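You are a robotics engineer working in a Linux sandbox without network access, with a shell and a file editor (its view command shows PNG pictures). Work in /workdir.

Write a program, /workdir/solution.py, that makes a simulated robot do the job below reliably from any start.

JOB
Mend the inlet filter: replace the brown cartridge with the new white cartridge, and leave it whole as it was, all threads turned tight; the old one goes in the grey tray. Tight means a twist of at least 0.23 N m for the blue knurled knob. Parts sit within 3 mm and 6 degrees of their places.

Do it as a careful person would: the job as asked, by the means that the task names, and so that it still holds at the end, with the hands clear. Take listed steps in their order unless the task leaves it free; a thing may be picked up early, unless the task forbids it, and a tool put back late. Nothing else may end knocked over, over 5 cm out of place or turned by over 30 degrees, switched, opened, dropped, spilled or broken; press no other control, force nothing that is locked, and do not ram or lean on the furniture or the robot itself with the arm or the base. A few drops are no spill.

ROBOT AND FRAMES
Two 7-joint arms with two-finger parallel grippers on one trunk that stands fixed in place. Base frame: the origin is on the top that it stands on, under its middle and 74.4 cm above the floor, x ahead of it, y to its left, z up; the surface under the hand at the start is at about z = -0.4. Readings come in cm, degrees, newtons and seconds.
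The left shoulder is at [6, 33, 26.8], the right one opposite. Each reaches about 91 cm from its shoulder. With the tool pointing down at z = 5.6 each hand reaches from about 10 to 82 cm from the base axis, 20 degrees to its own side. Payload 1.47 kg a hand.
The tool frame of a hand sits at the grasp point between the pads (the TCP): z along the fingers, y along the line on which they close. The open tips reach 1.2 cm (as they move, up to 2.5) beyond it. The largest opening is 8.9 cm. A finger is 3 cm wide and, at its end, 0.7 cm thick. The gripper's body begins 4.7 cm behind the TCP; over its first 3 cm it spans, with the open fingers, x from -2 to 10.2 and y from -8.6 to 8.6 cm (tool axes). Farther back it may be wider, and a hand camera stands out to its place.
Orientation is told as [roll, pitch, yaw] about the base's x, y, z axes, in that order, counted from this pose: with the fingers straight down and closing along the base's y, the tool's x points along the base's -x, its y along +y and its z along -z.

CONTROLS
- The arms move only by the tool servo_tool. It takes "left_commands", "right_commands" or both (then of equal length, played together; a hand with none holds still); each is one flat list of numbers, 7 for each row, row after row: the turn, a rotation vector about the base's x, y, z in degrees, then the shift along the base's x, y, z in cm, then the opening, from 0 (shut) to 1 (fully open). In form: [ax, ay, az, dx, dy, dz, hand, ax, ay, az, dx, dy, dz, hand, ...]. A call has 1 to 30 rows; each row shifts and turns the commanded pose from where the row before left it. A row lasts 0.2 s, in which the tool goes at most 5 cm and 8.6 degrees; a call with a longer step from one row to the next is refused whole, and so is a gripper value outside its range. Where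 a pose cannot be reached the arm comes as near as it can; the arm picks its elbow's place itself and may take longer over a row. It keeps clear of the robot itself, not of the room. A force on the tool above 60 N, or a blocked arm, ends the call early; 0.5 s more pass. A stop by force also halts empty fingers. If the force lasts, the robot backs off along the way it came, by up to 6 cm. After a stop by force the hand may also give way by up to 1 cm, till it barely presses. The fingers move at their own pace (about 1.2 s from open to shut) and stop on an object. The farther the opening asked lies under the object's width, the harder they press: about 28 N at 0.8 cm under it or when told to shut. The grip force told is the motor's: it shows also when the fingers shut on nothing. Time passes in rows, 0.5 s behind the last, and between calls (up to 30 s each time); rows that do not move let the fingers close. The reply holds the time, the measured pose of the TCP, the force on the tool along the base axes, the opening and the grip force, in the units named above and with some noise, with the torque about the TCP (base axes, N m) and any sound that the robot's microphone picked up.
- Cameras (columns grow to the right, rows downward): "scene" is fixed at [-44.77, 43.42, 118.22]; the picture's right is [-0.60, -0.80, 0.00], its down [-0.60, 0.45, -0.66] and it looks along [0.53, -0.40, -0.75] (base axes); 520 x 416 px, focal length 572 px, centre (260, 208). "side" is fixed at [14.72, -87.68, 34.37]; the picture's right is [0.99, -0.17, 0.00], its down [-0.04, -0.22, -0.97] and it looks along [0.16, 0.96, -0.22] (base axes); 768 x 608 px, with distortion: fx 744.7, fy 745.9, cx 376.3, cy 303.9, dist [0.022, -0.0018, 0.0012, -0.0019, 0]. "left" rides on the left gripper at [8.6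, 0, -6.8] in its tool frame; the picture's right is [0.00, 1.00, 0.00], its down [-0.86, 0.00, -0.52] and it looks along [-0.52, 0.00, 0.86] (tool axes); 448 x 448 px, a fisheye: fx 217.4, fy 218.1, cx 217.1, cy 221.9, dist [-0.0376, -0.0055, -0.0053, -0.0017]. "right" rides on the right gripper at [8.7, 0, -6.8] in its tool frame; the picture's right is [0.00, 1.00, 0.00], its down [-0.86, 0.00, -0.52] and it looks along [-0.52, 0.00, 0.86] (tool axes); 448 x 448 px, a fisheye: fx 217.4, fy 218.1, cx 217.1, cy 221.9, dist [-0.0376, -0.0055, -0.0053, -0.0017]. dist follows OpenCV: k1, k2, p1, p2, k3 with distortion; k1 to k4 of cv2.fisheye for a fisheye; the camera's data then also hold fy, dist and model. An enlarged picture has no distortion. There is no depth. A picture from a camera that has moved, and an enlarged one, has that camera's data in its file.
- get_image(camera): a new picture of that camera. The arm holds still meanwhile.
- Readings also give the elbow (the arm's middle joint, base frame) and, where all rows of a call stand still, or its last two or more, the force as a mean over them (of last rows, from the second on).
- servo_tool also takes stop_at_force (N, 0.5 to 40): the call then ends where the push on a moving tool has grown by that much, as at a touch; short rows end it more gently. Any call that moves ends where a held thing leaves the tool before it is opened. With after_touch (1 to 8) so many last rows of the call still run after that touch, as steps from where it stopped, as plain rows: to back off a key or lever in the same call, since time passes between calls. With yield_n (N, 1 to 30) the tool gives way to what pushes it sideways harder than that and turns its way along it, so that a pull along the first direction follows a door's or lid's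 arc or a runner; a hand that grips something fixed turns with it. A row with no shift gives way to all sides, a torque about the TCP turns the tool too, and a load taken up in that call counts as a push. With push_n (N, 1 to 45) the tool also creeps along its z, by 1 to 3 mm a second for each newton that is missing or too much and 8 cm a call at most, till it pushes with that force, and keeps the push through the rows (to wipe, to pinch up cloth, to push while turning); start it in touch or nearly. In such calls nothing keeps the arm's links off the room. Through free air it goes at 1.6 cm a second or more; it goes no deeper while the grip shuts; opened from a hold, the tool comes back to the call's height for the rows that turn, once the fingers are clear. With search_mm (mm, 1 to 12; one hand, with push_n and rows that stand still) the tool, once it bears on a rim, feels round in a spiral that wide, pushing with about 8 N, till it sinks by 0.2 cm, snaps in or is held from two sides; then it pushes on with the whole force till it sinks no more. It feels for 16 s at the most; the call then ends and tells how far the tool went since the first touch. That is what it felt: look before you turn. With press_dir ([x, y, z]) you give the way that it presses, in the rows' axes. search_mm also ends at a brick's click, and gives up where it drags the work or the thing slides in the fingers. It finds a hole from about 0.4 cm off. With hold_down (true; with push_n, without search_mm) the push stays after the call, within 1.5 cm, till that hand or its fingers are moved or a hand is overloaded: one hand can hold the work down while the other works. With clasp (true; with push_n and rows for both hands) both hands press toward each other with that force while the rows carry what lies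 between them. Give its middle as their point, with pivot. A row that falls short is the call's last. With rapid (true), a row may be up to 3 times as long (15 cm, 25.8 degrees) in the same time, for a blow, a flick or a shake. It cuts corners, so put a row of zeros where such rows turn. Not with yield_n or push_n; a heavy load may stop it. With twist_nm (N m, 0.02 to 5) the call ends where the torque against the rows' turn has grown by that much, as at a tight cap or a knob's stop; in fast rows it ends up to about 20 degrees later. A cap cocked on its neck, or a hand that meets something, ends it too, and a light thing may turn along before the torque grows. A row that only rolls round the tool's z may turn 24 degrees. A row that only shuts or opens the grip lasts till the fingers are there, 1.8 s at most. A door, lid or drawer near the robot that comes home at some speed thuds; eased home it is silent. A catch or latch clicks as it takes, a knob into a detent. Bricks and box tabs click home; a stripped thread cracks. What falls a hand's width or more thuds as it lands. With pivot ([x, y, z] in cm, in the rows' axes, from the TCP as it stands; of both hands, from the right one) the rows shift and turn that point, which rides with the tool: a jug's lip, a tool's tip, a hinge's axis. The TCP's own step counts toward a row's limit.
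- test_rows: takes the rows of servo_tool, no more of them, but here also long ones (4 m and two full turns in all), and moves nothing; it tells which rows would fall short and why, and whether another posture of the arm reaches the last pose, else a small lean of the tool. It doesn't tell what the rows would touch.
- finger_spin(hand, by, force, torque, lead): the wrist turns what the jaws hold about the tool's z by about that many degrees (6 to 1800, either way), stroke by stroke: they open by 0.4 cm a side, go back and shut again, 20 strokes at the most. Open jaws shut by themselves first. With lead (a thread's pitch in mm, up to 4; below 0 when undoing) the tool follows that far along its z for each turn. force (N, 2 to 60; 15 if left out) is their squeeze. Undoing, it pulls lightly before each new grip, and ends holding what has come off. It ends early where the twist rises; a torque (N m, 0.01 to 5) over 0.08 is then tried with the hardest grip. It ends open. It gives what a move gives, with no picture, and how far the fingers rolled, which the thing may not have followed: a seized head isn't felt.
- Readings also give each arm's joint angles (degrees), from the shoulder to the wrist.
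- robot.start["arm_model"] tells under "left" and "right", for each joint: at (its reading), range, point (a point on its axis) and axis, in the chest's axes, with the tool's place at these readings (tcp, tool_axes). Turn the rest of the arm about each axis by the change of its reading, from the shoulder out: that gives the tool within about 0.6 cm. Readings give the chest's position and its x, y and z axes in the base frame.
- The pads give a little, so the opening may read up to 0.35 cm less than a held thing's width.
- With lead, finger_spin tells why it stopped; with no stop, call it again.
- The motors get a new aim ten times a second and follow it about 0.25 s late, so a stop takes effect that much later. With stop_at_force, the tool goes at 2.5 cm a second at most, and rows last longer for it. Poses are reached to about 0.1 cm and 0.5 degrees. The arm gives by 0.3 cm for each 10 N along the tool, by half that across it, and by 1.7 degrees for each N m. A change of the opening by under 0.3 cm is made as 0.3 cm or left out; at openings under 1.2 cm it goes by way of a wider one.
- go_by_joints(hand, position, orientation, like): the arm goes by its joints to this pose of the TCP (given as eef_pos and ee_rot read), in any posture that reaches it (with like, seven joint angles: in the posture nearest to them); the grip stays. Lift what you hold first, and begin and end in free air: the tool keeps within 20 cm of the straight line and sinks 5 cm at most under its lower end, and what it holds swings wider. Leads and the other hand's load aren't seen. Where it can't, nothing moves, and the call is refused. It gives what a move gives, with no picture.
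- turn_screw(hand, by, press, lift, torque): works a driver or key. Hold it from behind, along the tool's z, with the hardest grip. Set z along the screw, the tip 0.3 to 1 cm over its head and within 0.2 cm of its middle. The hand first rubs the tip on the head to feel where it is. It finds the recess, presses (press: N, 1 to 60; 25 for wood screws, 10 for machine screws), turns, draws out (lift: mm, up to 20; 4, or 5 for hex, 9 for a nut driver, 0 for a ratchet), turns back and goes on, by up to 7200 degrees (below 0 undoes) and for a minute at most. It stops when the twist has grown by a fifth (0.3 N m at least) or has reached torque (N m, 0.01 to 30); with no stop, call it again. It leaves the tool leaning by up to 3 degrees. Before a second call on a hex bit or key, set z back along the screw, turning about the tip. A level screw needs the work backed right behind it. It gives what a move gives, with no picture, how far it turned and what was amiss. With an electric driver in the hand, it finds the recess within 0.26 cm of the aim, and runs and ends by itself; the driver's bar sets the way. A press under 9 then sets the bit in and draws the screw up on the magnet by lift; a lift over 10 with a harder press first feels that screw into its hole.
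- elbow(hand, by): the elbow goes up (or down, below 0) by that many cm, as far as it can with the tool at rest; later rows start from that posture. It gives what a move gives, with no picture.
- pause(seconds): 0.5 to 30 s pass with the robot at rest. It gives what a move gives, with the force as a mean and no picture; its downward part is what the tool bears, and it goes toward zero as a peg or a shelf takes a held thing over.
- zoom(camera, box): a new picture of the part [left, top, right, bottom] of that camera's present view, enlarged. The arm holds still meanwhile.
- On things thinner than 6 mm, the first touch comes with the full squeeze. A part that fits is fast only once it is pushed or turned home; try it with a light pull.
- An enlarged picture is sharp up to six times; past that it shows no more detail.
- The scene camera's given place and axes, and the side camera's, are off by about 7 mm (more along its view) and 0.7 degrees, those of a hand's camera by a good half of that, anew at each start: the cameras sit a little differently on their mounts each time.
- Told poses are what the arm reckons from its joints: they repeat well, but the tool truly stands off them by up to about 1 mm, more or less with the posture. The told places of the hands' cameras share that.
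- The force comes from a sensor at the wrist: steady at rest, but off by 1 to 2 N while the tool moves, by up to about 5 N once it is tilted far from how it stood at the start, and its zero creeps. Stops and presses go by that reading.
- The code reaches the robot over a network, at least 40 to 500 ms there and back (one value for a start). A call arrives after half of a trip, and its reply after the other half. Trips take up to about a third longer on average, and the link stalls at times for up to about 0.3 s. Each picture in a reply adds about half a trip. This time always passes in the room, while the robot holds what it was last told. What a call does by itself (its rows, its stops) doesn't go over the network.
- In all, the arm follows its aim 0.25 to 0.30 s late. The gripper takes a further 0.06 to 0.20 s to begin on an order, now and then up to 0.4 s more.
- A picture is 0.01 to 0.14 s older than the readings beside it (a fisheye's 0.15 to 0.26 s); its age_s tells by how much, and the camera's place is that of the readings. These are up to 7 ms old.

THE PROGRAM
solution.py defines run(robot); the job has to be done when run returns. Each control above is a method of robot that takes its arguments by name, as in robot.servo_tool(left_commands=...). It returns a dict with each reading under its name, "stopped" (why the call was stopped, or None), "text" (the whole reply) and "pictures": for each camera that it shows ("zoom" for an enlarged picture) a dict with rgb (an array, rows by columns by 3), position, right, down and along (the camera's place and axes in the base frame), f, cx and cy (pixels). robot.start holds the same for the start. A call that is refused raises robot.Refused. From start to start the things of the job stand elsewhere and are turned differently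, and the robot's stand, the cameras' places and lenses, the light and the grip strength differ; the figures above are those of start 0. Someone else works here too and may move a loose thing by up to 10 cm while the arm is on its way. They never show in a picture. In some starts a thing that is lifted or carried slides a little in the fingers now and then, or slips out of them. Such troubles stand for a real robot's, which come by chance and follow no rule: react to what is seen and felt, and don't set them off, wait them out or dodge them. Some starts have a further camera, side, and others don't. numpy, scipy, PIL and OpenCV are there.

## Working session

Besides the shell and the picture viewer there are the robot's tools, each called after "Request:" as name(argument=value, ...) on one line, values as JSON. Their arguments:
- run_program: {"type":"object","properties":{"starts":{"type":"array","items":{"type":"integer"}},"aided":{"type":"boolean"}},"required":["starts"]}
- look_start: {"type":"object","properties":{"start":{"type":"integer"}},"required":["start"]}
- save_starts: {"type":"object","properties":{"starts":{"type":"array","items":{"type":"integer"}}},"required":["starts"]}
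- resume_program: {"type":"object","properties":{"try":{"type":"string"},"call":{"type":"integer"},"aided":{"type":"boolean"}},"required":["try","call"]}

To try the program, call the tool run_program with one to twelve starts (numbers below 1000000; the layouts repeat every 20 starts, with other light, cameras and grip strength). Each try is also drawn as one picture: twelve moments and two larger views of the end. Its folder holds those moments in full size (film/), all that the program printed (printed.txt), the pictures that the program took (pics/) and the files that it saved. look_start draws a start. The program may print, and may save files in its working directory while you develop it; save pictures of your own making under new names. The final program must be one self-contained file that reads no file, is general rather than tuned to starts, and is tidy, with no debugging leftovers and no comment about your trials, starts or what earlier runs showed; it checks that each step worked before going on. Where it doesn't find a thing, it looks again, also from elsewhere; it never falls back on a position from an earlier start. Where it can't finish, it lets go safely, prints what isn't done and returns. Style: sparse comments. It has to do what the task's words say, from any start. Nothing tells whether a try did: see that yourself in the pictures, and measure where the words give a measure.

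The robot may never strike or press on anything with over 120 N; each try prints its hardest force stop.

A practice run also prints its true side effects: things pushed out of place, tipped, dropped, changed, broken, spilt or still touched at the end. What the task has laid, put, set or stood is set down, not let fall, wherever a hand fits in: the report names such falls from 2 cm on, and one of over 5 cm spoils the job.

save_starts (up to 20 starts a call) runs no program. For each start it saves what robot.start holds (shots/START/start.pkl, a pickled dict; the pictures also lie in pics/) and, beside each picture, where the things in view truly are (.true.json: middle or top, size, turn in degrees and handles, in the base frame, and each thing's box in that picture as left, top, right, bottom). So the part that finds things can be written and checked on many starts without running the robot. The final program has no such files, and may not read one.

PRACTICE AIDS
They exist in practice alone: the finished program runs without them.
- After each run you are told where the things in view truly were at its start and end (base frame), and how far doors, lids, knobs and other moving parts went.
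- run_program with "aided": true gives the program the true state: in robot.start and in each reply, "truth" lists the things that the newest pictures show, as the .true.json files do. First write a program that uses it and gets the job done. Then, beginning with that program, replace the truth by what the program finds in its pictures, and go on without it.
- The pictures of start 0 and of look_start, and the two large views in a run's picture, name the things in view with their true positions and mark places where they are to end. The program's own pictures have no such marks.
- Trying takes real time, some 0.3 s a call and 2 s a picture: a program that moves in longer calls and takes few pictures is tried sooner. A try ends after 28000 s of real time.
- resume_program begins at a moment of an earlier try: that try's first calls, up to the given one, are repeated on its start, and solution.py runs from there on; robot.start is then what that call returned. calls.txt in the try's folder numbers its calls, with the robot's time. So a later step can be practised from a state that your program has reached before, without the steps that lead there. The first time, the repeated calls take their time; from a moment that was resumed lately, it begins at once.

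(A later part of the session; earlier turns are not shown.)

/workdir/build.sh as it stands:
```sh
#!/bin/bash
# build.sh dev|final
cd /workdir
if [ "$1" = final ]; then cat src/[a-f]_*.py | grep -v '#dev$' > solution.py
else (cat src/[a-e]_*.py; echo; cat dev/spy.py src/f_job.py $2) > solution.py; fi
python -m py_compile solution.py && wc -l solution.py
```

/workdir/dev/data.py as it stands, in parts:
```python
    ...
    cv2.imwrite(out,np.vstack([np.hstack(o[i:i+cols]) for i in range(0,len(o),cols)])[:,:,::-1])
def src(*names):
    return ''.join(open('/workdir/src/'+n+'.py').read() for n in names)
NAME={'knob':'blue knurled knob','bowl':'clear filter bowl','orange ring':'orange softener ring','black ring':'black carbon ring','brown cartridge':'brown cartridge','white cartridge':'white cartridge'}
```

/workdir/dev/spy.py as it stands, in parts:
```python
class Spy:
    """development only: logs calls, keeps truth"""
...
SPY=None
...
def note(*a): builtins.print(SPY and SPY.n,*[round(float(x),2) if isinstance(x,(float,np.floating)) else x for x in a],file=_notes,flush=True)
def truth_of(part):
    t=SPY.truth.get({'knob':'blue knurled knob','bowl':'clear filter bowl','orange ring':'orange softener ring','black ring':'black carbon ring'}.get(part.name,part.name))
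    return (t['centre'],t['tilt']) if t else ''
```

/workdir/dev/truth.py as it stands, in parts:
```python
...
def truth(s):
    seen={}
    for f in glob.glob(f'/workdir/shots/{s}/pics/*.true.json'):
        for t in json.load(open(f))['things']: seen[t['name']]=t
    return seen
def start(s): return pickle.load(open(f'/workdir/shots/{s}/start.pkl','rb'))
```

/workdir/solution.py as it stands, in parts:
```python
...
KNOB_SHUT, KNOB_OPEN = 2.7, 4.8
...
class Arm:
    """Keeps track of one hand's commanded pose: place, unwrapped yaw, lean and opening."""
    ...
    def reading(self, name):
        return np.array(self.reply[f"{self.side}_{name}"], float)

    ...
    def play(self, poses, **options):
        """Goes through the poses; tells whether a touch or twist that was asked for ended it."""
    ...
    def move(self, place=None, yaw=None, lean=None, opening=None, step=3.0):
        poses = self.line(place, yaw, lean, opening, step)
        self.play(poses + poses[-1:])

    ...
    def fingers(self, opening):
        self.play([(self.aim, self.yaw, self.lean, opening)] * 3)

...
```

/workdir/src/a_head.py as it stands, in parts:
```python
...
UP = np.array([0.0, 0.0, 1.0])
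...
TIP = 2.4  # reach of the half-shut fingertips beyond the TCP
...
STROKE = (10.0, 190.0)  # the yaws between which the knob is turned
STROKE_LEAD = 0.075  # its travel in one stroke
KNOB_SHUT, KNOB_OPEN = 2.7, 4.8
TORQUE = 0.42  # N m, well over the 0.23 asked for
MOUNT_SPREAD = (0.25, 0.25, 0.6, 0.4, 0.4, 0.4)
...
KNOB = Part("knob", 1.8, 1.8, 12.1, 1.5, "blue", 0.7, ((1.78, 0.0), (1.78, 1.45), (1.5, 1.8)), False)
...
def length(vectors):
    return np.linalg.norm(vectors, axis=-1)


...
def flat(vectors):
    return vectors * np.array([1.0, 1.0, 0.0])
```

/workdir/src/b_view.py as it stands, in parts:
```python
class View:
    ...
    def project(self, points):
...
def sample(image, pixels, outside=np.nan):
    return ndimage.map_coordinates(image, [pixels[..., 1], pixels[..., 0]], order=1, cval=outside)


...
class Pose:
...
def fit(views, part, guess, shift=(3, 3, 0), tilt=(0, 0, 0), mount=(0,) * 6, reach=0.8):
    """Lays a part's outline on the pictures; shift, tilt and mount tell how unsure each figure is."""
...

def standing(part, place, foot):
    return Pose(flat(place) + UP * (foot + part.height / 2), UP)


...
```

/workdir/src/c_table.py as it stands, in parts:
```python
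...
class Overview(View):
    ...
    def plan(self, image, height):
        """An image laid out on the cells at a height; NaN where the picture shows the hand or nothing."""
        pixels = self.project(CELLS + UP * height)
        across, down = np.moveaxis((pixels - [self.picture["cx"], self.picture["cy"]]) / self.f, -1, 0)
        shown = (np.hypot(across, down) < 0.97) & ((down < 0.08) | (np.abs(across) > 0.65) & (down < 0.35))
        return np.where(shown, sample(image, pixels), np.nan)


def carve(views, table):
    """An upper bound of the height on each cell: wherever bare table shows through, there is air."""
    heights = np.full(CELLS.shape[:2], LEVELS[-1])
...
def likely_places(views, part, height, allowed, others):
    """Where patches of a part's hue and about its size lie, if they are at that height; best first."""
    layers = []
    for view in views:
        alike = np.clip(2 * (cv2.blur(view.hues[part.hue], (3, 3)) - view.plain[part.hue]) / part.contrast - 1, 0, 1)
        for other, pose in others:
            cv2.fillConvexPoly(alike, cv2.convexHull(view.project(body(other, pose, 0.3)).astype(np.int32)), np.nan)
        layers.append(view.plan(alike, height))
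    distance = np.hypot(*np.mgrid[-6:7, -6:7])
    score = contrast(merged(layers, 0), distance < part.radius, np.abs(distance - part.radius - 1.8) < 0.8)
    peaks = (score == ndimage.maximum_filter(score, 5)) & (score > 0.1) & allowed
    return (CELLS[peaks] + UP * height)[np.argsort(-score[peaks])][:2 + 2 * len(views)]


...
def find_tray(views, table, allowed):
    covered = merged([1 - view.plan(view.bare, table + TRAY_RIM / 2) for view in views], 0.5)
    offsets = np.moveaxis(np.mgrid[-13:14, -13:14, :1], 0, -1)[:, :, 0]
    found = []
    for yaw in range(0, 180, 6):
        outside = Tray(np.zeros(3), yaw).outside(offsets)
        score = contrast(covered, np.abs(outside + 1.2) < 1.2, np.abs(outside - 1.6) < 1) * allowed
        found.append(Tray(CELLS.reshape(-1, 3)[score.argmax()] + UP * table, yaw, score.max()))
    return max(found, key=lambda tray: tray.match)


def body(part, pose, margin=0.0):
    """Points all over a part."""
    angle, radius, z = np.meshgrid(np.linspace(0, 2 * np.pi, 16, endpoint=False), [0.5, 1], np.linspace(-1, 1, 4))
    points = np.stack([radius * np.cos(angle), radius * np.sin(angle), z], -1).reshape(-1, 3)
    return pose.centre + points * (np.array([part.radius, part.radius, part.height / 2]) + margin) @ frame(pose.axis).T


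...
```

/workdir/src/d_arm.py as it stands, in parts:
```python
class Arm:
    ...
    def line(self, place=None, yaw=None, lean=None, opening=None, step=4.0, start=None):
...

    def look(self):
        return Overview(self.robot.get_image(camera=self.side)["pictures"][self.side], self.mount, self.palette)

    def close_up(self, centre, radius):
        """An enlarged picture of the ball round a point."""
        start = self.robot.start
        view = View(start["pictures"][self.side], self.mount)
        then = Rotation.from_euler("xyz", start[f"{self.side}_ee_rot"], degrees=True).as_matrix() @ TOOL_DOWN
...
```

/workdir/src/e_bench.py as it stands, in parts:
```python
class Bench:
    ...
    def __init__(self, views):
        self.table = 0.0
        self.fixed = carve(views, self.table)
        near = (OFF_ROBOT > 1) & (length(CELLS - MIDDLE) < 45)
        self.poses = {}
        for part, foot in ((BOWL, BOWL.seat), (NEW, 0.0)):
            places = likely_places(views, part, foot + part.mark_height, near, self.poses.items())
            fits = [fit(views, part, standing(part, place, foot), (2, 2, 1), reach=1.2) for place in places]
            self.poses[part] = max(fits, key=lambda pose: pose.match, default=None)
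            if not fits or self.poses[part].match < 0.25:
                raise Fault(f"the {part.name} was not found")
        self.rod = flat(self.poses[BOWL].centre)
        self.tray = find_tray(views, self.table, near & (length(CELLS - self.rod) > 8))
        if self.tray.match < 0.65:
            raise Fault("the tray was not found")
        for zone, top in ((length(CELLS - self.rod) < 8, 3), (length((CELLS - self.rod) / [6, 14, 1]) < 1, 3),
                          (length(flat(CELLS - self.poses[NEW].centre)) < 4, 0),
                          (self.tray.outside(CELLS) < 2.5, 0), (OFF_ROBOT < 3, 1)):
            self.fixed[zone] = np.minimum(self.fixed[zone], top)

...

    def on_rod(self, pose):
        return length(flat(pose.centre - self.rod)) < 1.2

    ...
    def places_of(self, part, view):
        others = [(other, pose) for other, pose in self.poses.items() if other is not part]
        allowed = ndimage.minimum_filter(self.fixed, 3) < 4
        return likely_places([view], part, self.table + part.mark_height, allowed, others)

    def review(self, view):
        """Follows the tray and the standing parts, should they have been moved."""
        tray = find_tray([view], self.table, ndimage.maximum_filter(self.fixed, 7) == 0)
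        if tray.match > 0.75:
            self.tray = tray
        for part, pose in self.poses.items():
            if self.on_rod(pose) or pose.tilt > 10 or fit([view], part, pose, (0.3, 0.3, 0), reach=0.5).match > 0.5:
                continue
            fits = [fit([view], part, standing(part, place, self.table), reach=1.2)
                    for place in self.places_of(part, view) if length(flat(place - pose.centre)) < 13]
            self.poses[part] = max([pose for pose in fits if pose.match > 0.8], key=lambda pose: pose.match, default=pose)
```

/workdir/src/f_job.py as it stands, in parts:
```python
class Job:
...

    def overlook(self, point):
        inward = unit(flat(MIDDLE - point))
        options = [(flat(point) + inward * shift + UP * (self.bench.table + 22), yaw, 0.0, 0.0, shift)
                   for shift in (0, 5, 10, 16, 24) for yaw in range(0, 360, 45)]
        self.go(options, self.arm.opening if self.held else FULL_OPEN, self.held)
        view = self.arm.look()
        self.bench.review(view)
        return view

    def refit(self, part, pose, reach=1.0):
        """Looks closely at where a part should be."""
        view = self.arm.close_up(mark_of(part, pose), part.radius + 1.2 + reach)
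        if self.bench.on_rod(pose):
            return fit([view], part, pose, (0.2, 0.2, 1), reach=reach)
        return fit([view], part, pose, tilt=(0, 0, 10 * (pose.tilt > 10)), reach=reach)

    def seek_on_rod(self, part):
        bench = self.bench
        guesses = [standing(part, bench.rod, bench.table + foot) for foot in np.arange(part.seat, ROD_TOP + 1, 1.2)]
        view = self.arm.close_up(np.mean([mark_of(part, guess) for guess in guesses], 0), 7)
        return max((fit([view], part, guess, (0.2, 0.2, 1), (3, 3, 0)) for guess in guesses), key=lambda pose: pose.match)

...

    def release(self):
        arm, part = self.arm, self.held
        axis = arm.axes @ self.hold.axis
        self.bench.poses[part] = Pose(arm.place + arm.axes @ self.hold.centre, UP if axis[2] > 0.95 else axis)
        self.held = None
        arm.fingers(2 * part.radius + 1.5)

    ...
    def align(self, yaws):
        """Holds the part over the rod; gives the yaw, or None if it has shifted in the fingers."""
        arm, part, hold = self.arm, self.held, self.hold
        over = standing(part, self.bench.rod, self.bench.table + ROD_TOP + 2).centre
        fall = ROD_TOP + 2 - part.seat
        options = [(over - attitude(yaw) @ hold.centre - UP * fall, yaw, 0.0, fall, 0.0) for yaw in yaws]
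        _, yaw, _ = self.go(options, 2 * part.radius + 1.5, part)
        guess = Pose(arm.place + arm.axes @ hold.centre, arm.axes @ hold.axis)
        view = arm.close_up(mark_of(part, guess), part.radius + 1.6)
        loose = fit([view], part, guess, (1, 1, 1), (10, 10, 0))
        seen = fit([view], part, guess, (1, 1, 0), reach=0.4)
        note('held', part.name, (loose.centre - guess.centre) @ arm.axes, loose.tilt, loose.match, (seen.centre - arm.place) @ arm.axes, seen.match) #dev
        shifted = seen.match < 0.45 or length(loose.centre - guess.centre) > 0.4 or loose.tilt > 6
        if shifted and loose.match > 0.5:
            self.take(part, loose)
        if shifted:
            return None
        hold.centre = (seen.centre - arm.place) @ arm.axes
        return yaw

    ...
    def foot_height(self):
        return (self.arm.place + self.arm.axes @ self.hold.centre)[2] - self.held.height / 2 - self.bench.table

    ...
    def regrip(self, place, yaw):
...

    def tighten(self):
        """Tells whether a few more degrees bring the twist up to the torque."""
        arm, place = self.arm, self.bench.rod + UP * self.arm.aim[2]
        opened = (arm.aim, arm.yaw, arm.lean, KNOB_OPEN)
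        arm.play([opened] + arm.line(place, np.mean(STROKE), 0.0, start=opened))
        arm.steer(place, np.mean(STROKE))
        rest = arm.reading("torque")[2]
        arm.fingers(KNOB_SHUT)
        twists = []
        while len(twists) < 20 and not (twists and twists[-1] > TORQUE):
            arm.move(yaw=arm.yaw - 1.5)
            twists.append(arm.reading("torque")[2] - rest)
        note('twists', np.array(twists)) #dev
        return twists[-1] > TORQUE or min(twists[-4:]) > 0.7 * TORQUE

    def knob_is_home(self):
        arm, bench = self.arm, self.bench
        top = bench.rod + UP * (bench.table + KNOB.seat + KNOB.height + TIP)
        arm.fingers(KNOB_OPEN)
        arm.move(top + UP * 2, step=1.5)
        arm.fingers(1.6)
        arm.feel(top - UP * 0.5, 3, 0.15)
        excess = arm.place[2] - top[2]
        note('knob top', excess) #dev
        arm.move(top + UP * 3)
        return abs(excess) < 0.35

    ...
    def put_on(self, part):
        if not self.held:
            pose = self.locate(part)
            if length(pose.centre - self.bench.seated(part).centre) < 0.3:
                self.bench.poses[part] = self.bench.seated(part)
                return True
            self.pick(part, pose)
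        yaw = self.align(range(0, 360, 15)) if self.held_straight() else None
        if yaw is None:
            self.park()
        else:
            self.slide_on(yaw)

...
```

```bash
cd /workdir && tail -28 runs/010_start0/printed.txt | cut -c1-150; tail -16 runs/010_start0/solution.py
cat > dev/probe2.py <<'EOF'


def run(robot):
    robot=Spy(robot)
    globals()['palette_of']=lambda v: None
    globals()['View']=lambda *a: None
    robot.start.setdefault('pictures',{})['left']=None
    A=Arm(robot,'left'); A.opening=KNOB_SHUT; A.lean=0.0
    def ky():
        robot.get_image(camera='left'); return robot.truth['blue knurled knob']['yaw']
    def series(tag,n=6):
        t=[A.reading('torque')[2]]
        for k in range(n): A.reply=robot.pause(seconds=0.5); t.append(A.reading('torque')[2])
        note(tag,A.reply['left_ee_rot'][2],np.array(t),np.mean(t),'w',A.reading('width'),A.reading('finger_force'),'knob',ky())
    p=A.aim.copy()
    for shut in (3.35,0.0):
        A.fingers(4.8); A.move(p,140); A.fingers(shut); series(f'shut {shut}')
        for i in range(3): A.move(yaw=A.yaw-4); series('  ')
    for rate in (0.5,3,10):
        A.fingers(4.8); A.move(p,140); A.fingers(2.7)
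        n=min(30,int(40/rate))
        s=A.play([(p,140-rate*(i+1),0.0,2.7) for i in range(n)],twist_nm=0.35); series(f'rate {rate} {s} {(A.reply["stopped"] or "")[:90]}',3)
    A.fingers(4.8); A.move(p,140,0.0)
    r=robot.finger_spin(hand='left',by=90,torque=0.4,lead=1.5); note(r['stopped'],r['text'][-330:],r['left_torque'],ky())
EOF
cat src/[a-d]_*.py dev/spy.py dev/probe2.py > solution.py
```

```text
8 74.3 0.91 27.5 []
9 71.2 0.81 27.4 []
10 68.3 0.66 28.1 []
11 65.4 0.83 27.8 []
   truth blue knurled knob [20.9, 8.9, 12.6] 33.0 0 [11.7, 13.5]
12 62.3 0.71 28.2 []
13 59.1 0.58 27.5 []
14 55.8 0.65 28.0 []
15 53.1 0.58 28.2 []
   truth blue knurled knob [20.9, 8.9, 12.6] 33.0 0 [11.7, 13.5]
16 49.8 0.54 27.1 []
17 47.3 0.9 27.2 []
18 44.8 0.77 27.7 []
19 41.5 0.88 28.3 []
   truth blue knurled knob [20.9, 8.9, 12.6] 32.0 0 [11.7, 13.5]
20 38.5 0.86 28.3 []
21 35.3 0.74 27.8 []
grip t 473.4 [20.91, 9.05, 14.4] [-0.1, -0.1, 34.2] F [ 0.56 -0.36  0.28] T [-0.03, -0.02, 0.0] w 4.79 0.0  
spin {'by': 90, 'lead': 1.5, 'torque': 0.3} t 486.1 [20.95, 8.99, 14.37] [-0.2, -0.2, 33.3] F [-0.29  0.01  0.28] T [-0.02, -0.07, 0.0] w 5.41 0.0 the
   truth blue knurled knob [20.9, 8.9, 12.6] 32.0 0 [11.7, 13.5]
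spin {'by': 90, 'lead': 1.5, 'torque': 0.5} t 499.4 [21.05, 9.03, 14.34] [0.0, -0.4, 31.9] F [-0.51  0.58  0.39] T [-0.12, -0.11, 0.0] w 5.41 0.0 the 
   truth blue knurled knob [20.9, 8.9, 12.6] 32.0 0 [11.7, 13.5]
spin {'by': 90, 'lead': 1.5, 'torque': 0.7} t 513.5 [21.07, 9.01, 14.29] [0.0, -0.5, 18.3] F [-0.35  0.16  0.19] T [-0.02, -0.05, 0.0] w 5.32 0.1 the 
   truth blue knurled knob [20.9, 8.9, 12.6] 30.0 0 [11.7, 13.5]
spin {'by': 90, 'lead': 1.5, 'torque': 1.0} t 526.8 [21.14, 9.0, 14.23] [-0.1, -0.7, 11.3] F [-0.59 -0.05  0.13] T [0.01, -0.08, 0.0] w 5.24 0.0 the t
   truth blue knurled knob [20.9, 8.9, 12.6] 27.0 0 [11.7, 13.5]
spin {'by': 90, 'lead': 1.5, 'torque': 1.5} t 536.8 [20.99, 8.69, 14.29] [0.8, -0.2, -78.9] F [-0.66  0.41  0.39] T [-0.08, -0.05, 0.0] w 5.24 0.1  {'
   truth blue knurled knob [20.9, 8.9, 12.6] 27.0 0 [11.7, 13.5]
    for i in range(20):
        L.rows(pre+[Z(w=sh)]+[Z(0.15*a/360,a,sh)]*7,'stroke')
        p=L.cp.copy()
        r=L.rows([Z(0.1,0,sh)]*8,'pull',stop_at_force=4)
        if not r['stopped']: return
        pre=[[0,0,0,*(p-L.cp),sh],Z(w=op)]+[Z(0,-a,op)]*7
def run(robot):
    L=Arm(robot,'left',2.7); x,y,z0=20.92,8.95,-0.4
    sh,op=2.7,4.8
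    L.grip(op); L.move([x,y,14.4],ori(100)); L.grip(sh)
    for i in range(22):
        L.rows([Z(0,-3,sh)]+[Z(w=sh)]*2,None); print(i,L.last['left_ee_rot'][2],L.last['left_torque'][2],L.last['left_finger_force'],[ (k,v) for k,v in L.last.items() if 'sound' in k or 'heard' in k])
        if i%4==3: L.pic(); L.tr('blue knurled knob')
    L.grip(op)
    for t in (0.3,0.5,0.7,1.0,1.5):
        L.spin(by=90,lead=1.5,torque=t); L.pic(); L.tr('blue knurled knob')
```

Request:
resume_program(try="018_start4", call=371, aided=true)

```text
start 4: the program ran to its end; ended at 798 s after 96 calls; force stops 0; side effects: none; picture: runs/020_start4/film.png
truly, at the start (base frame, cm): white cartridge middle [33.9, 11.6, 0.9], turned 82.0 degrees; black carbon ring middle [19.8, 10.2, 7.4], turned -95.0 degrees; orange softener ring middle [19.8, 10.2, 9.4], turned -95.0 degrees; clear filter bowl middle [19.8, 10.2, 6.5], turned -95.0 degrees; blue knurled knob middle [19.8, 10.2, 12.1], turned -95.0 degrees; brown cartridge middle [19.8, 10.2, 4.4], turned -95.0 degrees; scrap top [19.0, -21.8, -0.5], turned -95.0 degrees; leaflet middle [53.1, -0.6, 12.3], turned -91.0 degrees; grey tray middle [19.0, -21.8, 0.6], turned -95.0 degrees
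truly, at the end (base frame, cm): white cartridge middle [19.8, 10.3, 4.4], turned 81.0 degrees; black carbon ring middle [19.9, 10.3, 7.4], turned -50.0 degrees; orange softener ring middle [19.8, 10.2, 9.4], turned -94.0 degrees; clear filter bowl middle [19.8, 10.3, 6.5], turned -95.0 degrees; blue knurled knob middle [19.8, 10.2, 12.1], turned 56.0 degrees; brown cartridge middle [19.1, -22.1, 1.3], turned -5.0 degrees; scrap top [19.0, -21.8, -0.5], turned -95.0 degrees; leaflet middle [53.1, -0.6, 12.3], turned -91.0 degrees; grey tray middle [19.0, -21.8, 0.6], turned -95.0 degrees
```

```bash
cd /workdir && cat runs/020_start4/notes.log
```

```text
10 shut 3.35 139.8 [-0.16  0.03  0.17  0.01 -0.05  0.15 -0.12] 0.0 w 3.56 18.6 knob 75.0
18    136.0 [ 0.22 -0.02  0.1  -0.26  0.27 -0.19  0.25] 0.05 w 3.56 18.6 knob 71.0
26    132.2 [ 0.41 -0.04 -0.09  0.24  0.29 -0.11  0.17] 0.12 w 3.6 17.9 knob 68.0
34    128.0 [ 0.4   0.27  0.32 -0.23 -0.1   0.23  0.22] 0.16 w 3.6 16.5 knob 67.0
44 shut 0.0 140.1 [ 0.23  0.37 -0.13  0.26  0.38 -0.18 -0.3 ] 0.09 w 3.56 27.9 knob 66.0
52    136.1 [ 0.66  0.68 -0.23 -0.31  0.57  0.57 -0.29] 0.24 w 3.56 28.0 knob 62.0
60    132.2 [ 0.6  -0.05  0.64 -0.29  0.57  0.63 -0.22] 0.27 w 3.56 28.2 knob 59.0
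68    128.4 [ 0.76  0.71 -0.06 -0.19  0.51 -0.16 -0.25] 0.19 w 3.56 27.7 knob 59.0
76 rate 0.5 True stopped in row 3 (left hand): the torque grew by the amount asked; the commanded pose is n 139.6 [ 0.09  0.15 -0.28 -0.39] -0.11 w 3.56 22.1 knob 59.0
84 rate 3 True stopped in row 2 (left hand): the torque grew by the amount asked; the commanded pose is n 139.1 [-0.58 -0.78 -0.16 -0.38] -0.47 w 3.53 27.9 knob 59.0
92 rate 10 True stopped in row 2 (left hand): the torque grew by the amount asked; the commanded pose is n 139.1 [-0.65 -0.25 -0.41 -0.04] -0.34 w 3.56 22.8 knob 58.0
96 the twist at the wrist rose to the torque asked for ight_width: 8.89
right_finger_force: 0.0
right_joint angles: [39.6, 6.3, -103.2, 86.5, 6.1, 94.8, -93.2]
right_elbow: [10.8, -35.63, 56.1]
chest position: [0.01, -0.0, 26.79]
chest axes: [[1.0, 0.0, 0.0], [0.0, 1.0, 0.0], [0.0, 0.0, 1.0]]
fingers rolled: 0.0
strokes: 2
stopped: the twist at the wrist rose to the torque asked for [-0.08, 0.13, -0.01] 56.0
```

```bash
cd /workdir && cat > dev/ed.py <<'EOF'
def sub(name,*pairs):
    f='/workdir/src/'+name+'.py'; s=open(f).read()
    for a,b in zip(pairs[::2],pairs[1::2]):
        assert s.count(a)==1,(name,s.count(a),a[:70]); s=s.replace(a,b)
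    open(f,'w').write(s)
def redef(name,head,new):
    """replace the def/class starting with head up to the next one of equal or lower indent"""
    import re
    f='/workdir/src/'+name+'.py'; s=open(f).read(); assert s.count(head)==1,(head,s.count(head))
    i=s.index(head); i0=s.rfind('\n',0,i)+1; ind=i-i0
    m=re.compile(r'\n\n+ {0,%d}[^ \n]'%ind).search(s,i)
    j=m.start()+1 if m else len(s)
    open(f,'w').write(s[:i0]+new.lstrip('\n')+s[j:])
EOF
cd dev && python - <<'EOF'
from ed import *
redef('f_job','def tighten(self):','''
    def tighten(self):
        """Tells whether small steps bring the twist up to the torque. The reading flutters, so peaks count."""
        arm = self.arm
        self.regrip(self.bench.rod + UP * arm.aim[2], STROKE[1] - 60)
        peaks = []
        for _ in range(25):
            twists = []
            for yaw in [arm.yaw - 3] * 3:
                arm.play(arm.line(yaw=yaw))
                twists.append(arm.reading("torque")[2])
            peaks.append(max(twists))
            if SPY.truth: arm.look() #dev
            note('twist', arm.yaw, np.array(twists), SPY.truth.get('blue knurled knob', {}).get('yaw')) #dev
            if peaks[-1] > TORQUE and len(peaks) > 1 and peaks[-2] > 0.6 * TORQUE:
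                return True
            if len(peaks) > 5 and min(peaks[-6:]) > 0.65 * TORQUE:
                return True
            if len(peaks) > 3 and max(peaks[-4:]) < 0.25 * TORQUE:
                break
        return False
''')
sub('a_head','TORQUE = 0.42','TORQUE = 0.5','KNOB_SHUT, KNOB_OPEN = 2.7, 4.8','KNOB_SHUT, KNOB_OPEN = 2.5, 4.8')
sub('f_job','KNOB.seat + KNOB.height + TIP)','KNOB.seat + KNOB.height + TIP + 0.15)','abs(excess) < 0.35','abs(excess) < 0.25',
'''        view = self.arm.look()
        self.bench.review(view)''','''        view = self.look()
        self.bench.review(view)''',
'''        view = self.arm.look()
        if np.nansum''','''        view = self.look()
        if np.nansum''',
'''    def overlook(self, point):''','''    def look(self):
        view = self.arm.look()
        if self.held:
            view.blank(view.bare, self.held, self.held_pose())
        return view

    def overlook(self, point):''',
'''        axis = arm.axes @ self.hold.axis
        self.bench.poses[part] = Pose(arm.place + arm.axes @ self.hold.centre, UP if axis[2] > 0.95 else axis)
''','''        pose = self.held_pose()
        self.bench.poses[part] = Pose(pose.centre, UP if pose.tilt < 18 else pose.axis)
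''',
'''    def release(self):''','''    def held_pose(self):
        return Pose(self.arm.place + self.arm.axes @ self.hold.centre, self.arm.axes @ self.hold.axis)

    def release(self):''',
'guess = Pose(arm.place + arm.axes @ hold.centre, arm.axes @ hold.axis)','guess = self.held_pose()',
'(self.arm.place + self.arm.axes @ self.hold.centre)[2]','self.held_pose().centre[2]',
'''            return fit([view], part, pose, (0.2, 0.2, 1), reach=reach)''','''            return self.bench.settled(part, fit([view], part, pose, (0.2, 0.2, 1), reach=reach))''',
'''        return max((fit([view], part, guess, (0.2, 0.2, 1), (3, 3, 0)) for guess in guesses), key=lambda pose: pose.match)''',
'''        return bench.settled(part, best_of(fit([view], part, guess, (0.2, 0.2, 1), (3, 3, 0)) for guess in guesses))''',
'''            if length(pose.centre - self.bench.seated(part).centre) < 0.3:
                self.bench.poses[part] = self.bench.seated(part)
''','''            if length(pose.centre - self.bench.seated(part).centre) < 0.1:
''')
sub('e_bench','''    def on_rod(self, pose):''','''    def settled(self, part, pose):
        """A part that is seen about in its seat has no room to be anywhere else."""
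        seated = self.seated(part)
        return Pose(seated.centre, UP, pose.match) if length(pose.centre - seated.centre) < 0.55 else pose

    def on_rod(self, pose):''',
'''            fits = [fit(views, part, standing(part, place, foot), (2, 2, 1), reach=1.2) for place in places]
            self.poses[part] = max(fits, key=lambda pose: pose.match, default=None)
            if not fits or self.poses[part].match < 0.25:''','''            self.poses[part] = best_of(fit(views, part, standing(part, place, foot), (2, 2, 1), reach=1.2)
                                       for place in places)
            note('survey', part.name, np.array([fit(views, part, standing(part, place, foot), (2, 2, 1), reach=1.2).match for place in places])) #dev
            if self.poses[part].match < 0.25:''',
'''            fits = [fit([view], part, standing(part, place, self.table), reach=1.2)
                    for place in self.places_of(part, view) if length(flat(place - pose.centre)) < 13]
            self.poses[part] = max([pose for pose in fits if pose.match > 0.8], key=lambda pose: pose.match, default=pose)
''','''            found = best_of(fit([view], part, standing(part, place, self.table), reach=1.2)
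                            for place in self.places_of(part, view) if length(flat(place - pose.centre)) < 13)
            if found.match > 0.8:
                note('REVIEW', part.name, pose.centre, found.centre, found.match, truth_of(part)) #dev
                self.poses[part] = found
''',
'''            self.tray = tray
''','''            if length(flat(tray.centre - self.tray.centre)) > 1.5: note('REVIEW tray', self.tray.centre, tray.centre, tray.match, SPY.truth.get('grey tray', {}).get('centre')) #dev
            self.tray = tray
''')
sub('c_table','''            cv2.fillConvexPoly(alike, cv2.convexHull(view.project(body(other, pose, 0.3)).astype(np.int32)), np.nan)
''','''            view.blank(alike, other, pose)
''','''        return np.where(shown, sample(image, pixels), np.nan)
''','''        return np.where(shown, sample(image, pixels), np.nan)

    def blank(self, image, part, pose):
        cv2.fillConvexPoly(image, cv2.convexHull(self.project(body(part, pose, 0.3)).astype(np.int32)), np.nan)
''','return max(found, key=lambda tray: tray.match)','return best_of(found)')
sub('b_view','def standing(part','''def best_of(finds):
    return max(finds, key=lambda find: find.match, default=Pose(np.zeros(3), UP))


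def standing(part''')
EOF
cd ..; sed -i "s/def src(\*names):/def note(*a): pass\ndef src(*names):/" dev/data.py; ./build.sh dev
cat > dev/sum.py <<'EOF'
import sys,glob,re
for d in sorted(glob.glob(f'/workdir/runs/{sys.argv[1]}_start*'),key=lambda d:int(d.split('start')[-1])):
    try: L=open(d+'/notes.log').read().splitlines()
    except OSError: continue
    pat=sys.argv[2] if len(sys.argv)>2 else 'FAULT|REVIEW|search'
    hits=[l[:150] for l in L if re.search(pat,l)]
    print(d.split('/')[-1],open(d+'/printed.txt').read().strip()[-400:][:90] if 'Done.' not in open(d+'/printed.txt').read() else 'Done')
    for l in hits[:int(sys.argv[3]) if len(sys.argv)>3 else 6]: print('    ',l)
EOF
```

```text
1094 solution.py
```

Request:
run_program(starts=[3,17,101,102,105,107,109,112,113,116,118,119], aided=true)

```text
start 3: the program ran to its end; ended at 652 s after 368 calls; force stops 0; side effects: none; picture: runs/021_start3/film.png
truly, at the start (base frame, cm): white cartridge middle [36.5, 10.7, 1.6], turned -46.0 degrees; black carbon ring middle [19.2, 14.9, 8.1], turned -85.0 degrees; orange softener ring middle [19.2, 14.9, 10.2], turned -85.0 degrees; clear filter bowl middle [19.2, 14.9, 7.3], turned -85.0 degrees; blue knurled knob middle [19.2, 14.9, 13.0], turned 34.0 degrees; brown cartridge middle [19.2, 14.9, 5.1], turned -85.0 degrees; scrap top [24.3, -16.7, 0.2], turned -85.0 degrees; leaflet middle [57.7, 6.0, 13.1], turned -82.0 degrees; grey tray middle [24.3, -16.7, 1.3], turned -85.0 degrees
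truly, at the end (base frame, cm): white cartridge middle [19.3, 14.9, 5.1], turned -34.0 degrees; black carbon ring middle [19.3, 15.0, 8.1], turned -85.0 degrees; orange softener ring middle [19.2, 15.0, 10.2], turned -86.0 degrees; clear filter bowl middle [19.3, 14.9, 7.3], turned -84.0 degrees; blue knurled knob middle [19.2, 14.9, 12.8], turned 27.0 degrees; brown cartridge middle [25.0, -17.1, 2.0], turned -84.0 degrees; scrap top [24.3, -16.7, 0.2], turned -85.0 degrees; grey tray middle [24.3, -16.7, 1.3], turned -85.0 degrees; leaflet middle [57.7, 6.0, 13.1], turned -82.0 degrees
Done.

start 17: the program ran to its end; ended at 911 s after 536 calls; force stops 0; side effects: none; picture: runs/021_start17/film.png
truly, at the start (base frame, cm): white cartridge middle [34.0, -21.6, 1.3], turned 88.0 degrees; black carbon ring middle [24.8, 5.9, 7.8], turned -92.0 degrees; orange softener ring middle [24.8, 5.9, 9.9], turned -92.0 degrees; clear filter bowl middle [24.8, 5.9, 7.0], turned -92.0 degrees; blue knurled knob middle [24.8, 5.9, 12.6], turned 20.0 degrees; brown cartridge middle [24.8, 5.9, 4.8], turned -92.0 degrees; scrap top [22.7, -17.7, -0.1], turned -82.0 degrees; leaflet middle [56.4, -4.0, 12.8], turned -76.0 degrees; grey tray middle [22.7, -17.7, 1.0], turned -82.0 degrees
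truly, at the end (base frame, cm): white cartridge middle [24.7, 5.8, 4.8], turned 163.0 degrees; black carbon ring middle [24.8, 5.8, 7.8], turned -75.0 degrees; orange softener ring middle [24.8, 5.8, 9.9], turned -91.0 degrees; clear filter bowl middle [24.8, 5.8, 7.0], turned -91.0 degrees; blue knurled knob middle [24.8, 5.9, 12.5], turned 109.0 degrees; brown cartridge middle [23.0, -18.0, 1.7], turned -92.0 degrees; scrap top [22.7, -17.7, -0.1], turned -82.0 degrees; leaflet middle [56.4, -4.0, 12.8], turned -76.0 degrees; grey tray middle [22.7, -17.7, 1.0], turned -82.0 degrees
Done.

start 101: the program ran to its end; ended at 770 s after 421 calls; force stops 0; side effects: none; picture: runs/021_start101/film.png
truly, at the start (base frame, cm): white cartridge middle [7.3, -7.4, 1.3], turned -131.0 degrees; black carbon ring middle [19.2, 5.8, 7.8], turned -84.0 degrees; orange softener ring middle [19.2, 5.8, 9.8], turned -84.0 degrees; clear filter bowl middle [19.2, 5.8, 6.9], turned -84.0 degrees; blue knurled knob middle [19.2, 5.8, 12.5], turned -84.0 degrees; brown cartridge middle [19.2, 5.8, 4.8], turned -84.0 degrees; scrap top [31.5, -17.0, -0.1], turned 159.0 degrees; leaflet middle [58.2, -1.3, 12.8], turned -84.0 degrees; grey tray middle [31.5, -17.0, 1.0], turned 159.0 degrees
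truly, at the end (base frame, cm): white cartridge middle [19.2, 5.8, 4.8], turned -134.0 degrees; black carbon ring middle [19.2, 5.7, 7.8], turned -71.0 degrees; orange softener ring middle [19.2, 5.8, 9.8], turned 120.0 degrees; clear filter bowl middle [19.2, 5.8, 6.9], turned -83.0 degrees; blue knurled knob middle [19.2, 5.8, 12.5], turned -159.0 degrees; brown cartridge middle [30.9, -17.0, 1.7], turned -80.0 degrees; scrap top [31.5, -17.0, -0.1], turned 159.0 degrees; grey tray middle [31.5, -17.0, 1.0], turned 159.0 degrees; leaflet middle [58.2, -1.3, 12.8], turned -84.0 degrees
Done.

start 102: the program ran to its end; ended at 694 s after 392 calls; force stops 0; side effects: none; picture: runs/021_start102/film.png
truly, at the start (base frame, cm): white cartridge middle [13.5, -2.9, 1.3], turned 114.0 degrees; black carbon ring middle [15.5, 14.6, 7.8], turned -87.0 degrees; orange softener ring middle [15.5, 14.6, 9.9], turned -87.0 degrees; clear filter bowl middle [15.5, 14.6, 7.0], turned -87.0 degrees; blue knurled knob middle [15.5, 14.6, 12.8], turned -149.0 degrees; brown cartridge middle [15.5, 14.6, 4.8], turned -87.0 degrees; scrap top [19.4, -17.3, -0.1], turned -87.0 degrees; leaflet middle [41.0, 24.6, 12.8], turned -106.0 degrees; grey tray middle [19.4, -17.3, 1.0], turned -87.0 degrees
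truly, at the end (base frame, cm): white cartridge middle [15.5, 14.6, 4.8], turned 113.0 degrees; black carbon ring middle [15.5, 14.5, 7.8], turned -88.0 degrees; orange softener ring middle [15.5, 14.5, 9.9], turned -102.0 degrees; clear filter bowl middle [15.4, 14.6, 7.0], turned -42.0 degrees; blue knurled knob middle [15.5, 14.6, 12.5], turned -7.0 degrees; brown cartridge middle [20.0, -17.0, 1.7], turned -87.0 degrees; scrap top [19.4, -17.3, -0.1], turned -87.0 degrees; leaflet middle [41.0, 24.6, 12.8], turned -106.0 degrees; grey tray middle [19.4, -17.3, 1.0], turned -87.0 degrees
Done.

start 105: the program ran to its end; ended at 894 s after 537 calls; force stops 0; side effects: none; picture: runs/021_start105/film.png
truly, at the start (base frame, cm): white cartridge middle [27.3, 2.7, 1.6], turned 75.0 degrees; black carbon ring middle [24.4, 18.4, 8.1], turned -94.0 degrees; orange softener ring middle [24.4, 18.4, 10.2], turned -94.0 degrees; clear filter bowl middle [24.4, 18.4, 7.3], turned -94.0 degrees; blue knurled knob middle [24.4, 18.4, 12.9], turned 44.0 degrees; brown cartridge middle [24.4, 18.4, 5.1], turned -94.0 degrees; scrap top [24.1, -13.7, 0.2], turned -94.0 degrees; leaflet middle [49.3, 12.7, 13.1], turned -97.0 degrees; grey tray middle [24.1, -13.7, 1.3], turned -94.0 degrees
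truly, at the end (base frame, cm): white cartridge middle [24.4, 18.5, 5.1], turned 75.0 degrees; black carbon ring middle [24.4, 18.4, 8.1], turned -109.0 degrees; orange softener ring middle [24.4, 18.4, 10.2], turned -109.0 degrees; clear filter bowl middle [24.4, 18.4, 7.3], turned -94.0 degrees; blue knurled knob middle [14.9, 12.1, 0.7], turned -143.0 degrees; brown cartridge middle [24.1, -14.0, 2.0], turned -94.0 degrees; scrap top [24.2, -13.7, 0.2], turned -94.0 degrees; leaflet middle [49.3, 12.7, 13.1], turned -97.0 degrees; grey tray middle [24.2, -13.7, 1.3], turned -94.0 degrees
Stopped, as it did not hold. Not done: screw the knob tight; check the tray.

start 107: the program ran to its end; ended at 800 s after 367 calls; force stops 0; side effects: none; picture: runs/021_start107/film.png
truly, at the start (base frame, cm): white cartridge middle [10.0, 6.2, 1.1], turned 34.0 degrees; black carbon ring middle [18.8, 17.1, 7.6], turned -97.0 degrees; orange softener ring middle [18.8, 17.1, 9.6], turned -97.0 degrees; clear filter bowl middle [18.8, 17.1, 6.7], turned -97.0 degrees; blue knurled knob middle [18.8, 17.1, 12.3], turned 115.0 degrees; brown cartridge middle [18.8, 17.1, 4.6], turned -97.0 degrees; scrap top [17.0, -14.9, -0.3], turned -97.0 degrees; leaflet middle [44.7, 27.5, 12.5], turned -83.0 degrees; grey tray middle [17.0, -14.9, 0.8], turned -97.0 degrees
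truly, at the end (base frame, cm): white cartridge middle [18.8, 17.1, 4.6], turned 33.0 degrees; black carbon ring middle [18.8, 17.1, 7.6], turned -140.0 degrees; orange softener ring middle [18.8, 17.0, 9.6], turned -96.0 degrees; clear filter bowl middle [18.8, 17.0, 6.7], turned -99.0 degrees; blue knurled knob middle [18.8, 17.1, 12.3], turned -94.0 degrees; brown cartridge middle [17.1, -15.0, 1.5], turned -97.0 degrees; scrap top [17.0, -15.0, -0.3], turned -97.0 degrees; grey tray middle [17.0, -15.0, 0.8], turned -97.0 degrees; leaflet middle [44.7, 27.5, 12.5], turned -83.0 degrees
Done.

start 109: the program ran to its end; ended at 764 s after 367 calls; force stops 0; side effects: none; picture: runs/021_start109/film.png
truly, at the start (base frame, cm): white cartridge middle [23.8, -1.5, 1.5], turned 64.0 degrees; black carbon ring middle [22.3, 13.4, 8.0], turned -90.0 degrees; orange softener ring middle [22.3, 13.4, 10.0], turned -90.0 degrees; clear filter bowl middle [22.3, 13.4, 7.1], turned -90.0 degrees; blue knurled knob middle [22.3, 13.4, 12.8], turned -132.0 degrees; brown cartridge middle [22.3, 13.4, 5.0], turned -90.0 degrees; scrap top [24.4, -18.6, 0.1], turned -90.0 degrees; leaflet middle [46.8, 1.2, 12.9], turned -75.0 degrees; grey tray middle [24.4, -18.6, 1.2], turned -90.0 degrees
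truly, at the end (base frame, cm): white cartridge middle [22.4, 13.4, 5.0], turned 78.0 degrees; black carbon ring middle [22.4, 13.4, 8.0], turned -54.0 degrees; orange softener ring middle [22.4, 13.4, 10.0], turned -29.0 degrees; clear filter bowl middle [22.4, 13.3, 7.1], turned -90.0 degrees; blue knurled knob middle [22.3, 13.4, 12.7], turned 30.0 degrees; brown cartridge middle [25.1, -19.0, 1.9], turned -90.0 degrees; scrap top [24.4, -18.6, 0.1], turned -90.0 degrees; leaflet middle [46.8, 1.2, 12.9], turned -75.0 degrees; grey tray middle [24.4, -18.6, 1.2], turned -90.0 degrees
Done.

start 112: the program ran to its end; ended at 706 s after 375 calls; force stops 0; side effects: none; picture: runs/021_start112/film.png
truly, at the start (base frame, cm): white cartridge middle [14.9, 12.5, 0.9], turned 42.0 degrees; black carbon ring middle [21.9, 4.7, 7.4], turned -95.0 degrees; orange softener ring middle [21.9, 4.7, 9.4], turned -95.0 degrees; clear filter bowl middle [21.9, 4.7, 6.5], turned -95.0 degrees; blue knurled knob middle [21.9, 4.7, 12.2], turned -139.0 degrees; brown cartridge middle [21.9, 4.7, 4.4], turned -95.0 degrees; scrap top [21.7, -16.9, -0.5], turned 155.0 degrees; leaflet middle [62.1, -0.9, 12.3], turned -94.0 degrees; grey tray middle [21.7, -16.9, 0.6], turned 155.0 degrees
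truly, at the end (base frame, cm): white cartridge middle [22.0, 4.7, 4.4], turned 46.0 degrees; black carbon ring middle [21.9, 4.7, 7.4], turned -96.0 degrees; orange softener ring middle [22.0, 4.7, 9.4], turned 85.0 degrees; clear filter bowl middle [21.9, 4.8, 6.5], turned -80.0 degrees; blue knurled knob middle [21.9, 4.7, 12.1], turned 40.0 degrees; brown cartridge middle [22.0, -17.0, 1.3], turned -95.0 degrees; scrap top [21.7, -16.9, -0.5], turned 155.0 degrees; grey tray middle [21.7, -16.9, 0.6], turned 155.0 degrees; leaflet middle [62.1, -0.9, 12.3], turned -94.0 degrees
Done.

start 113: the program ran to its end; ended at 921 s after 539 calls; force stops 0; side effects: none; picture: runs/021_start113/film.png
truly, at the start (base frame, cm): white cartridge middle [25.3, 25.9, 1.6], turned -79.0 degrees; black carbon ring middle [19.6, 16.1, 8.1], turned -84.0 degrees; orange softener ring middle [19.6, 16.1, 10.1], turned -84.0 degrees; clear filter bowl middle [19.6, 16.1, 7.2], turned -84.0 degrees; blue knurled knob middle [19.6, 16.1, 12.8], turned 96.0 degrees; brown cartridge middle [19.6, 16.1, 5.1], turned -84.0 degrees; scrap top [34.8, 2.0, 0.2], turned -49.0 degrees; grey tray middle [34.8, 2.0, 1.3], turned -49.0 degrees; leaflet middle [55.7, 24.0, 13.0], turned -88.0 degrees; white vinegar jug middle [57.7, 76.7, 12.3], turned -77.0 degrees
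truly, at the end (base frame, cm): white cartridge middle [19.6, 16.1, 5.1], turned -147.0 degrees; black carbon ring middle [19.6, 16.2, 8.1], turned 0.0 degrees; orange softener ring middle [19.6, 16.2, 10.1], turned -8.0 degrees; clear filter bowl middle [19.6, 16.2, 7.2], turned -81.0 degrees; blue knurled knob middle [19.6, 16.1, 12.8], turned 10.0 degrees; brown cartridge middle [35.0, 1.9, 2.0], turned -98.0 degrees; scrap top [34.8, 2.0, 0.2], turned -49.0 degrees; grey tray middle [34.8, 2.0, 1.3], turned -49.0 degrees; leaflet middle [55.7, 24.0, 13.0], turned -88.0 degrees
Done.

start 116: the program ran to its end; ended at 685 s after 432 calls; force stops 0; side effects: none; picture: runs/021_start116/film.png
truly, at the start (base frame, cm): white cartridge middle [29.7, 17.2, 1.1], turned -24.0 degrees; black carbon ring middle [21.9, 25.3, 7.6], turned -91.0 degrees; orange softener ring middle [21.9, 25.3, 9.6], turned -91.0 degrees; clear filter bowl middle [21.9, 25.3, 6.7], turned -91.0 degrees; blue knurled knob middle [21.9, 25.3, 12.6], turned -127.0 degrees; brown cartridge middle [21.9, 25.3, 4.6], turned -91.0 degrees; scrap top [23.2, -6.7, -0.3], turned -91.0 degrees; leaflet middle [61.5, 38.1, 12.6], turned -96.0 degrees; grey tray middle [23.2, -6.7, 0.8], turned -91.0 degrees
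truly, at the end (base frame, cm): white cartridge middle [22.0, 25.3, 4.6], turned -23.0 degrees; black carbon ring middle [22.0, 25.4, 7.6], turned -91.0 degrees; orange softener ring middle [21.9, 25.3, 9.6], turned -31.0 degrees; clear filter bowl middle [21.9, 25.4, 6.7], turned -91.0 degrees; blue knurled knob middle [21.9, 25.3, 12.3], turned 82.0 degrees; brown cartridge middle [23.0, -7.0, 1.5], turned -91.0 degrees; scrap top [23.2, -6.7, -0.3], turned -91.0 degrees; grey tray middle [23.2, -6.7, 0.8], turned -91.0 degrees
Done.

start 118: the program ran to its end; ended at 1086 s after 511 calls; force stops 0; side effects: none; picture: runs/021_start118/film.png
truly, at the start (base frame, cm): white cartridge middle [27.4, 0.7, 0.9], turned 148.0 degrees; black carbon ring middle [22.9, 12.1, 7.4], turned -94.0 degrees; orange softener ring middle [22.9, 12.1, 9.4], turned -94.0 degrees; clear filter bowl middle [22.9, 12.1, 6.5], turned -94.0 degrees; blue knurled knob middle [22.9, 12.1, 12.4], turned -159.0 degrees; brown cartridge middle [22.9, 12.1, 4.4], turned -94.0 degrees; scrap top [21.7, -12.9, -0.5], turned 77.0 degrees; leaflet middle [46.5, 15.4, 12.4], turned -86.0 degrees
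truly, at the end (base frame, cm): white cartridge middle [22.9, 12.1, 4.4], turned 133.0 degrees; black carbon ring middle [22.9, 12.1, 7.4], turned -93.0 degrees; orange softener ring middle [22.8, 12.0, 9.4], turned -49.0 degrees; clear filter bowl middle [22.9, 12.1, 6.5], turned -95.0 degrees; blue knurled knob middle [22.9, 12.1, 12.1], turned 34.0 degrees; brown cartridge middle [22.0, -13.0, 1.3], turned -34.0 degrees; scrap top [21.7, -12.9, -0.5], turned 77.0 degrees; leaflet middle [46.5, 15.4, 12.4], turned -86.0 degrees; grey tray middle [21.7, -12.9, 0.6], turned 77.0 degrees
Done.

start 119: the program ran to its end; ended at 798 s after 463 calls; force stops 0; side effects: none; picture: runs/021_start119/film.png
truly, at the start (base frame, cm): white cartridge middle [23.4, -8.9, 0.8], turned -163.0 degrees; black carbon ring middle [23.1, 6.0, 7.3], turned -95.0 degrees; orange softener ring middle [23.1, 6.0, 9.4], turned -95.0 degrees; clear filter bowl middle [23.1, 6.0, 6.5], turned -95.0 degrees; blue knurled knob middle [23.1, 6.0, 12.0], turned -95.0 degrees; brown cartridge middle [23.1, 6.0, 4.3], turned -95.0 degrees; scrap top [22.5, -26.0, -0.6], turned -95.0 degrees; leaflet middle [48.1, -6.2, 12.3], turned -114.0 degrees; grey tray middle [22.5, -26.0, 0.5], turned -95.0 degrees
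truly, at the end (base frame, cm): white cartridge middle [23.1, 6.1, 4.3], turned -163.0 degrees; black carbon ring middle [23.1, 6.0, 7.3], turned -94.0 degrees; orange softener ring middle [23.1, 6.0, 9.4], turned -49.0 degrees; clear filter bowl middle [23.2, 6.1, 6.5], turned -95.0 degrees; blue knurled knob middle [23.1, 6.0, 12.0], turned 98.0 degrees; brown cartridge middle [22.9, -26.1, 1.2], turned -79.0 degrees; scrap top [22.5, -26.0, -0.6], turned -95.0 degrees; leaflet middle [48.1, -6.2, 12.3], turned -114.0 degrees
Done.
```

```bash
cd /workdir; python dev/sum.py 021
```

```text
021_start3 Done
     184 FAULT put_on ['white cartridge'] the part left the fingers
     189 REVIEW white cartridge [24.97 -0.99  6.46] [26.95  1.56  1.53] 1.0 ([26.8, 1.5, 1.6], 0)
021_start17 Done
     268 FAULT put_on ['orange ring'] stopped in row 2 (left hand): it sank and bears again, or is held from two sides; the commanded pose is now the measu
     280 FAULT put_on ['orange ring'] stopped in row 2 (left hand): it sank and bears again, or is held from two sides; the commanded pose is now the measu
021_start101 Done
     147 FAULT take_off ['black ring'] the part left the fingers
     152 REVIEW black ring [15.97 -8.98  5.71] [ 15.77 -10.92   0.64] 0.97 ([15.8, -10.9, 0.7], 0)
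     248 FAULT put_on ['orange ring'] stopped in row 2 (left hand): it sank and bears again, or is held from two sides; the commanded pose is now the measu
     279 FAULT put_on ['orange ring'] stopped in row 2 (left hand): it sank and bears again, or is held from two sides; the commanded pose is now the measu
021_start102 Done
     245 FAULT put_on ['bowl'] the bowl is no longer where it was
     250 REVIEW bowl [23.93 23.92  4.09] [26.84 30.6   4.08] 1.0 ([26.9, 30.6, 4.2], 0)
021_start105 Stopped, as it did not hold. Not done: screw the knob tight; check the tray.
     513 FAULT screw_on [] the knob is no longer where it was
     519 REVIEW knob [15.19 12.06  0.74] [18.48  7.26  0.64] 1.0 ([18.4, 7.2, 0.7], 0)
021_start107 Done
021_start109 Done
     244 FAULT put_on ['orange ring'] stopped in row 2 (left hand): it sank and bears again, or is held from two sides; the commanded pose is now the measu
021_start112 Done
     180 FAULT put_on ['white cartridge'] the white cartridge is no longer where it was
     185 REVIEW white cartridge [14.87 12.53  0.81] [18.86 20.37  0.81] 1.0 ([18.8, 20.3, 0.9], 0)
021_start113 Done
     189 FAULT put_on ['white cartridge'] the part left the fingers
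     194 REVIEW white cartridge [25.33 25.83  6.45] [24.47 25.19  1.54] 1.0 ([24.4, 25.1, 1.6], 0)
     237 FAULT put_on ['black ring'] stopped in row 2 (left hand): it sank and bears again, or is held from two sides; the commanded pose is now the measur
     293 FAULT put_on ['orange ring'] stopped in row 2 (left hand): it sank and bears again, or is held from two sides; the commanded pose is now the measu
021_start116 Done
021_start118 Done
021_start119 Done
     166 FAULT discard [] the brown cartridge is no longer where it was
```

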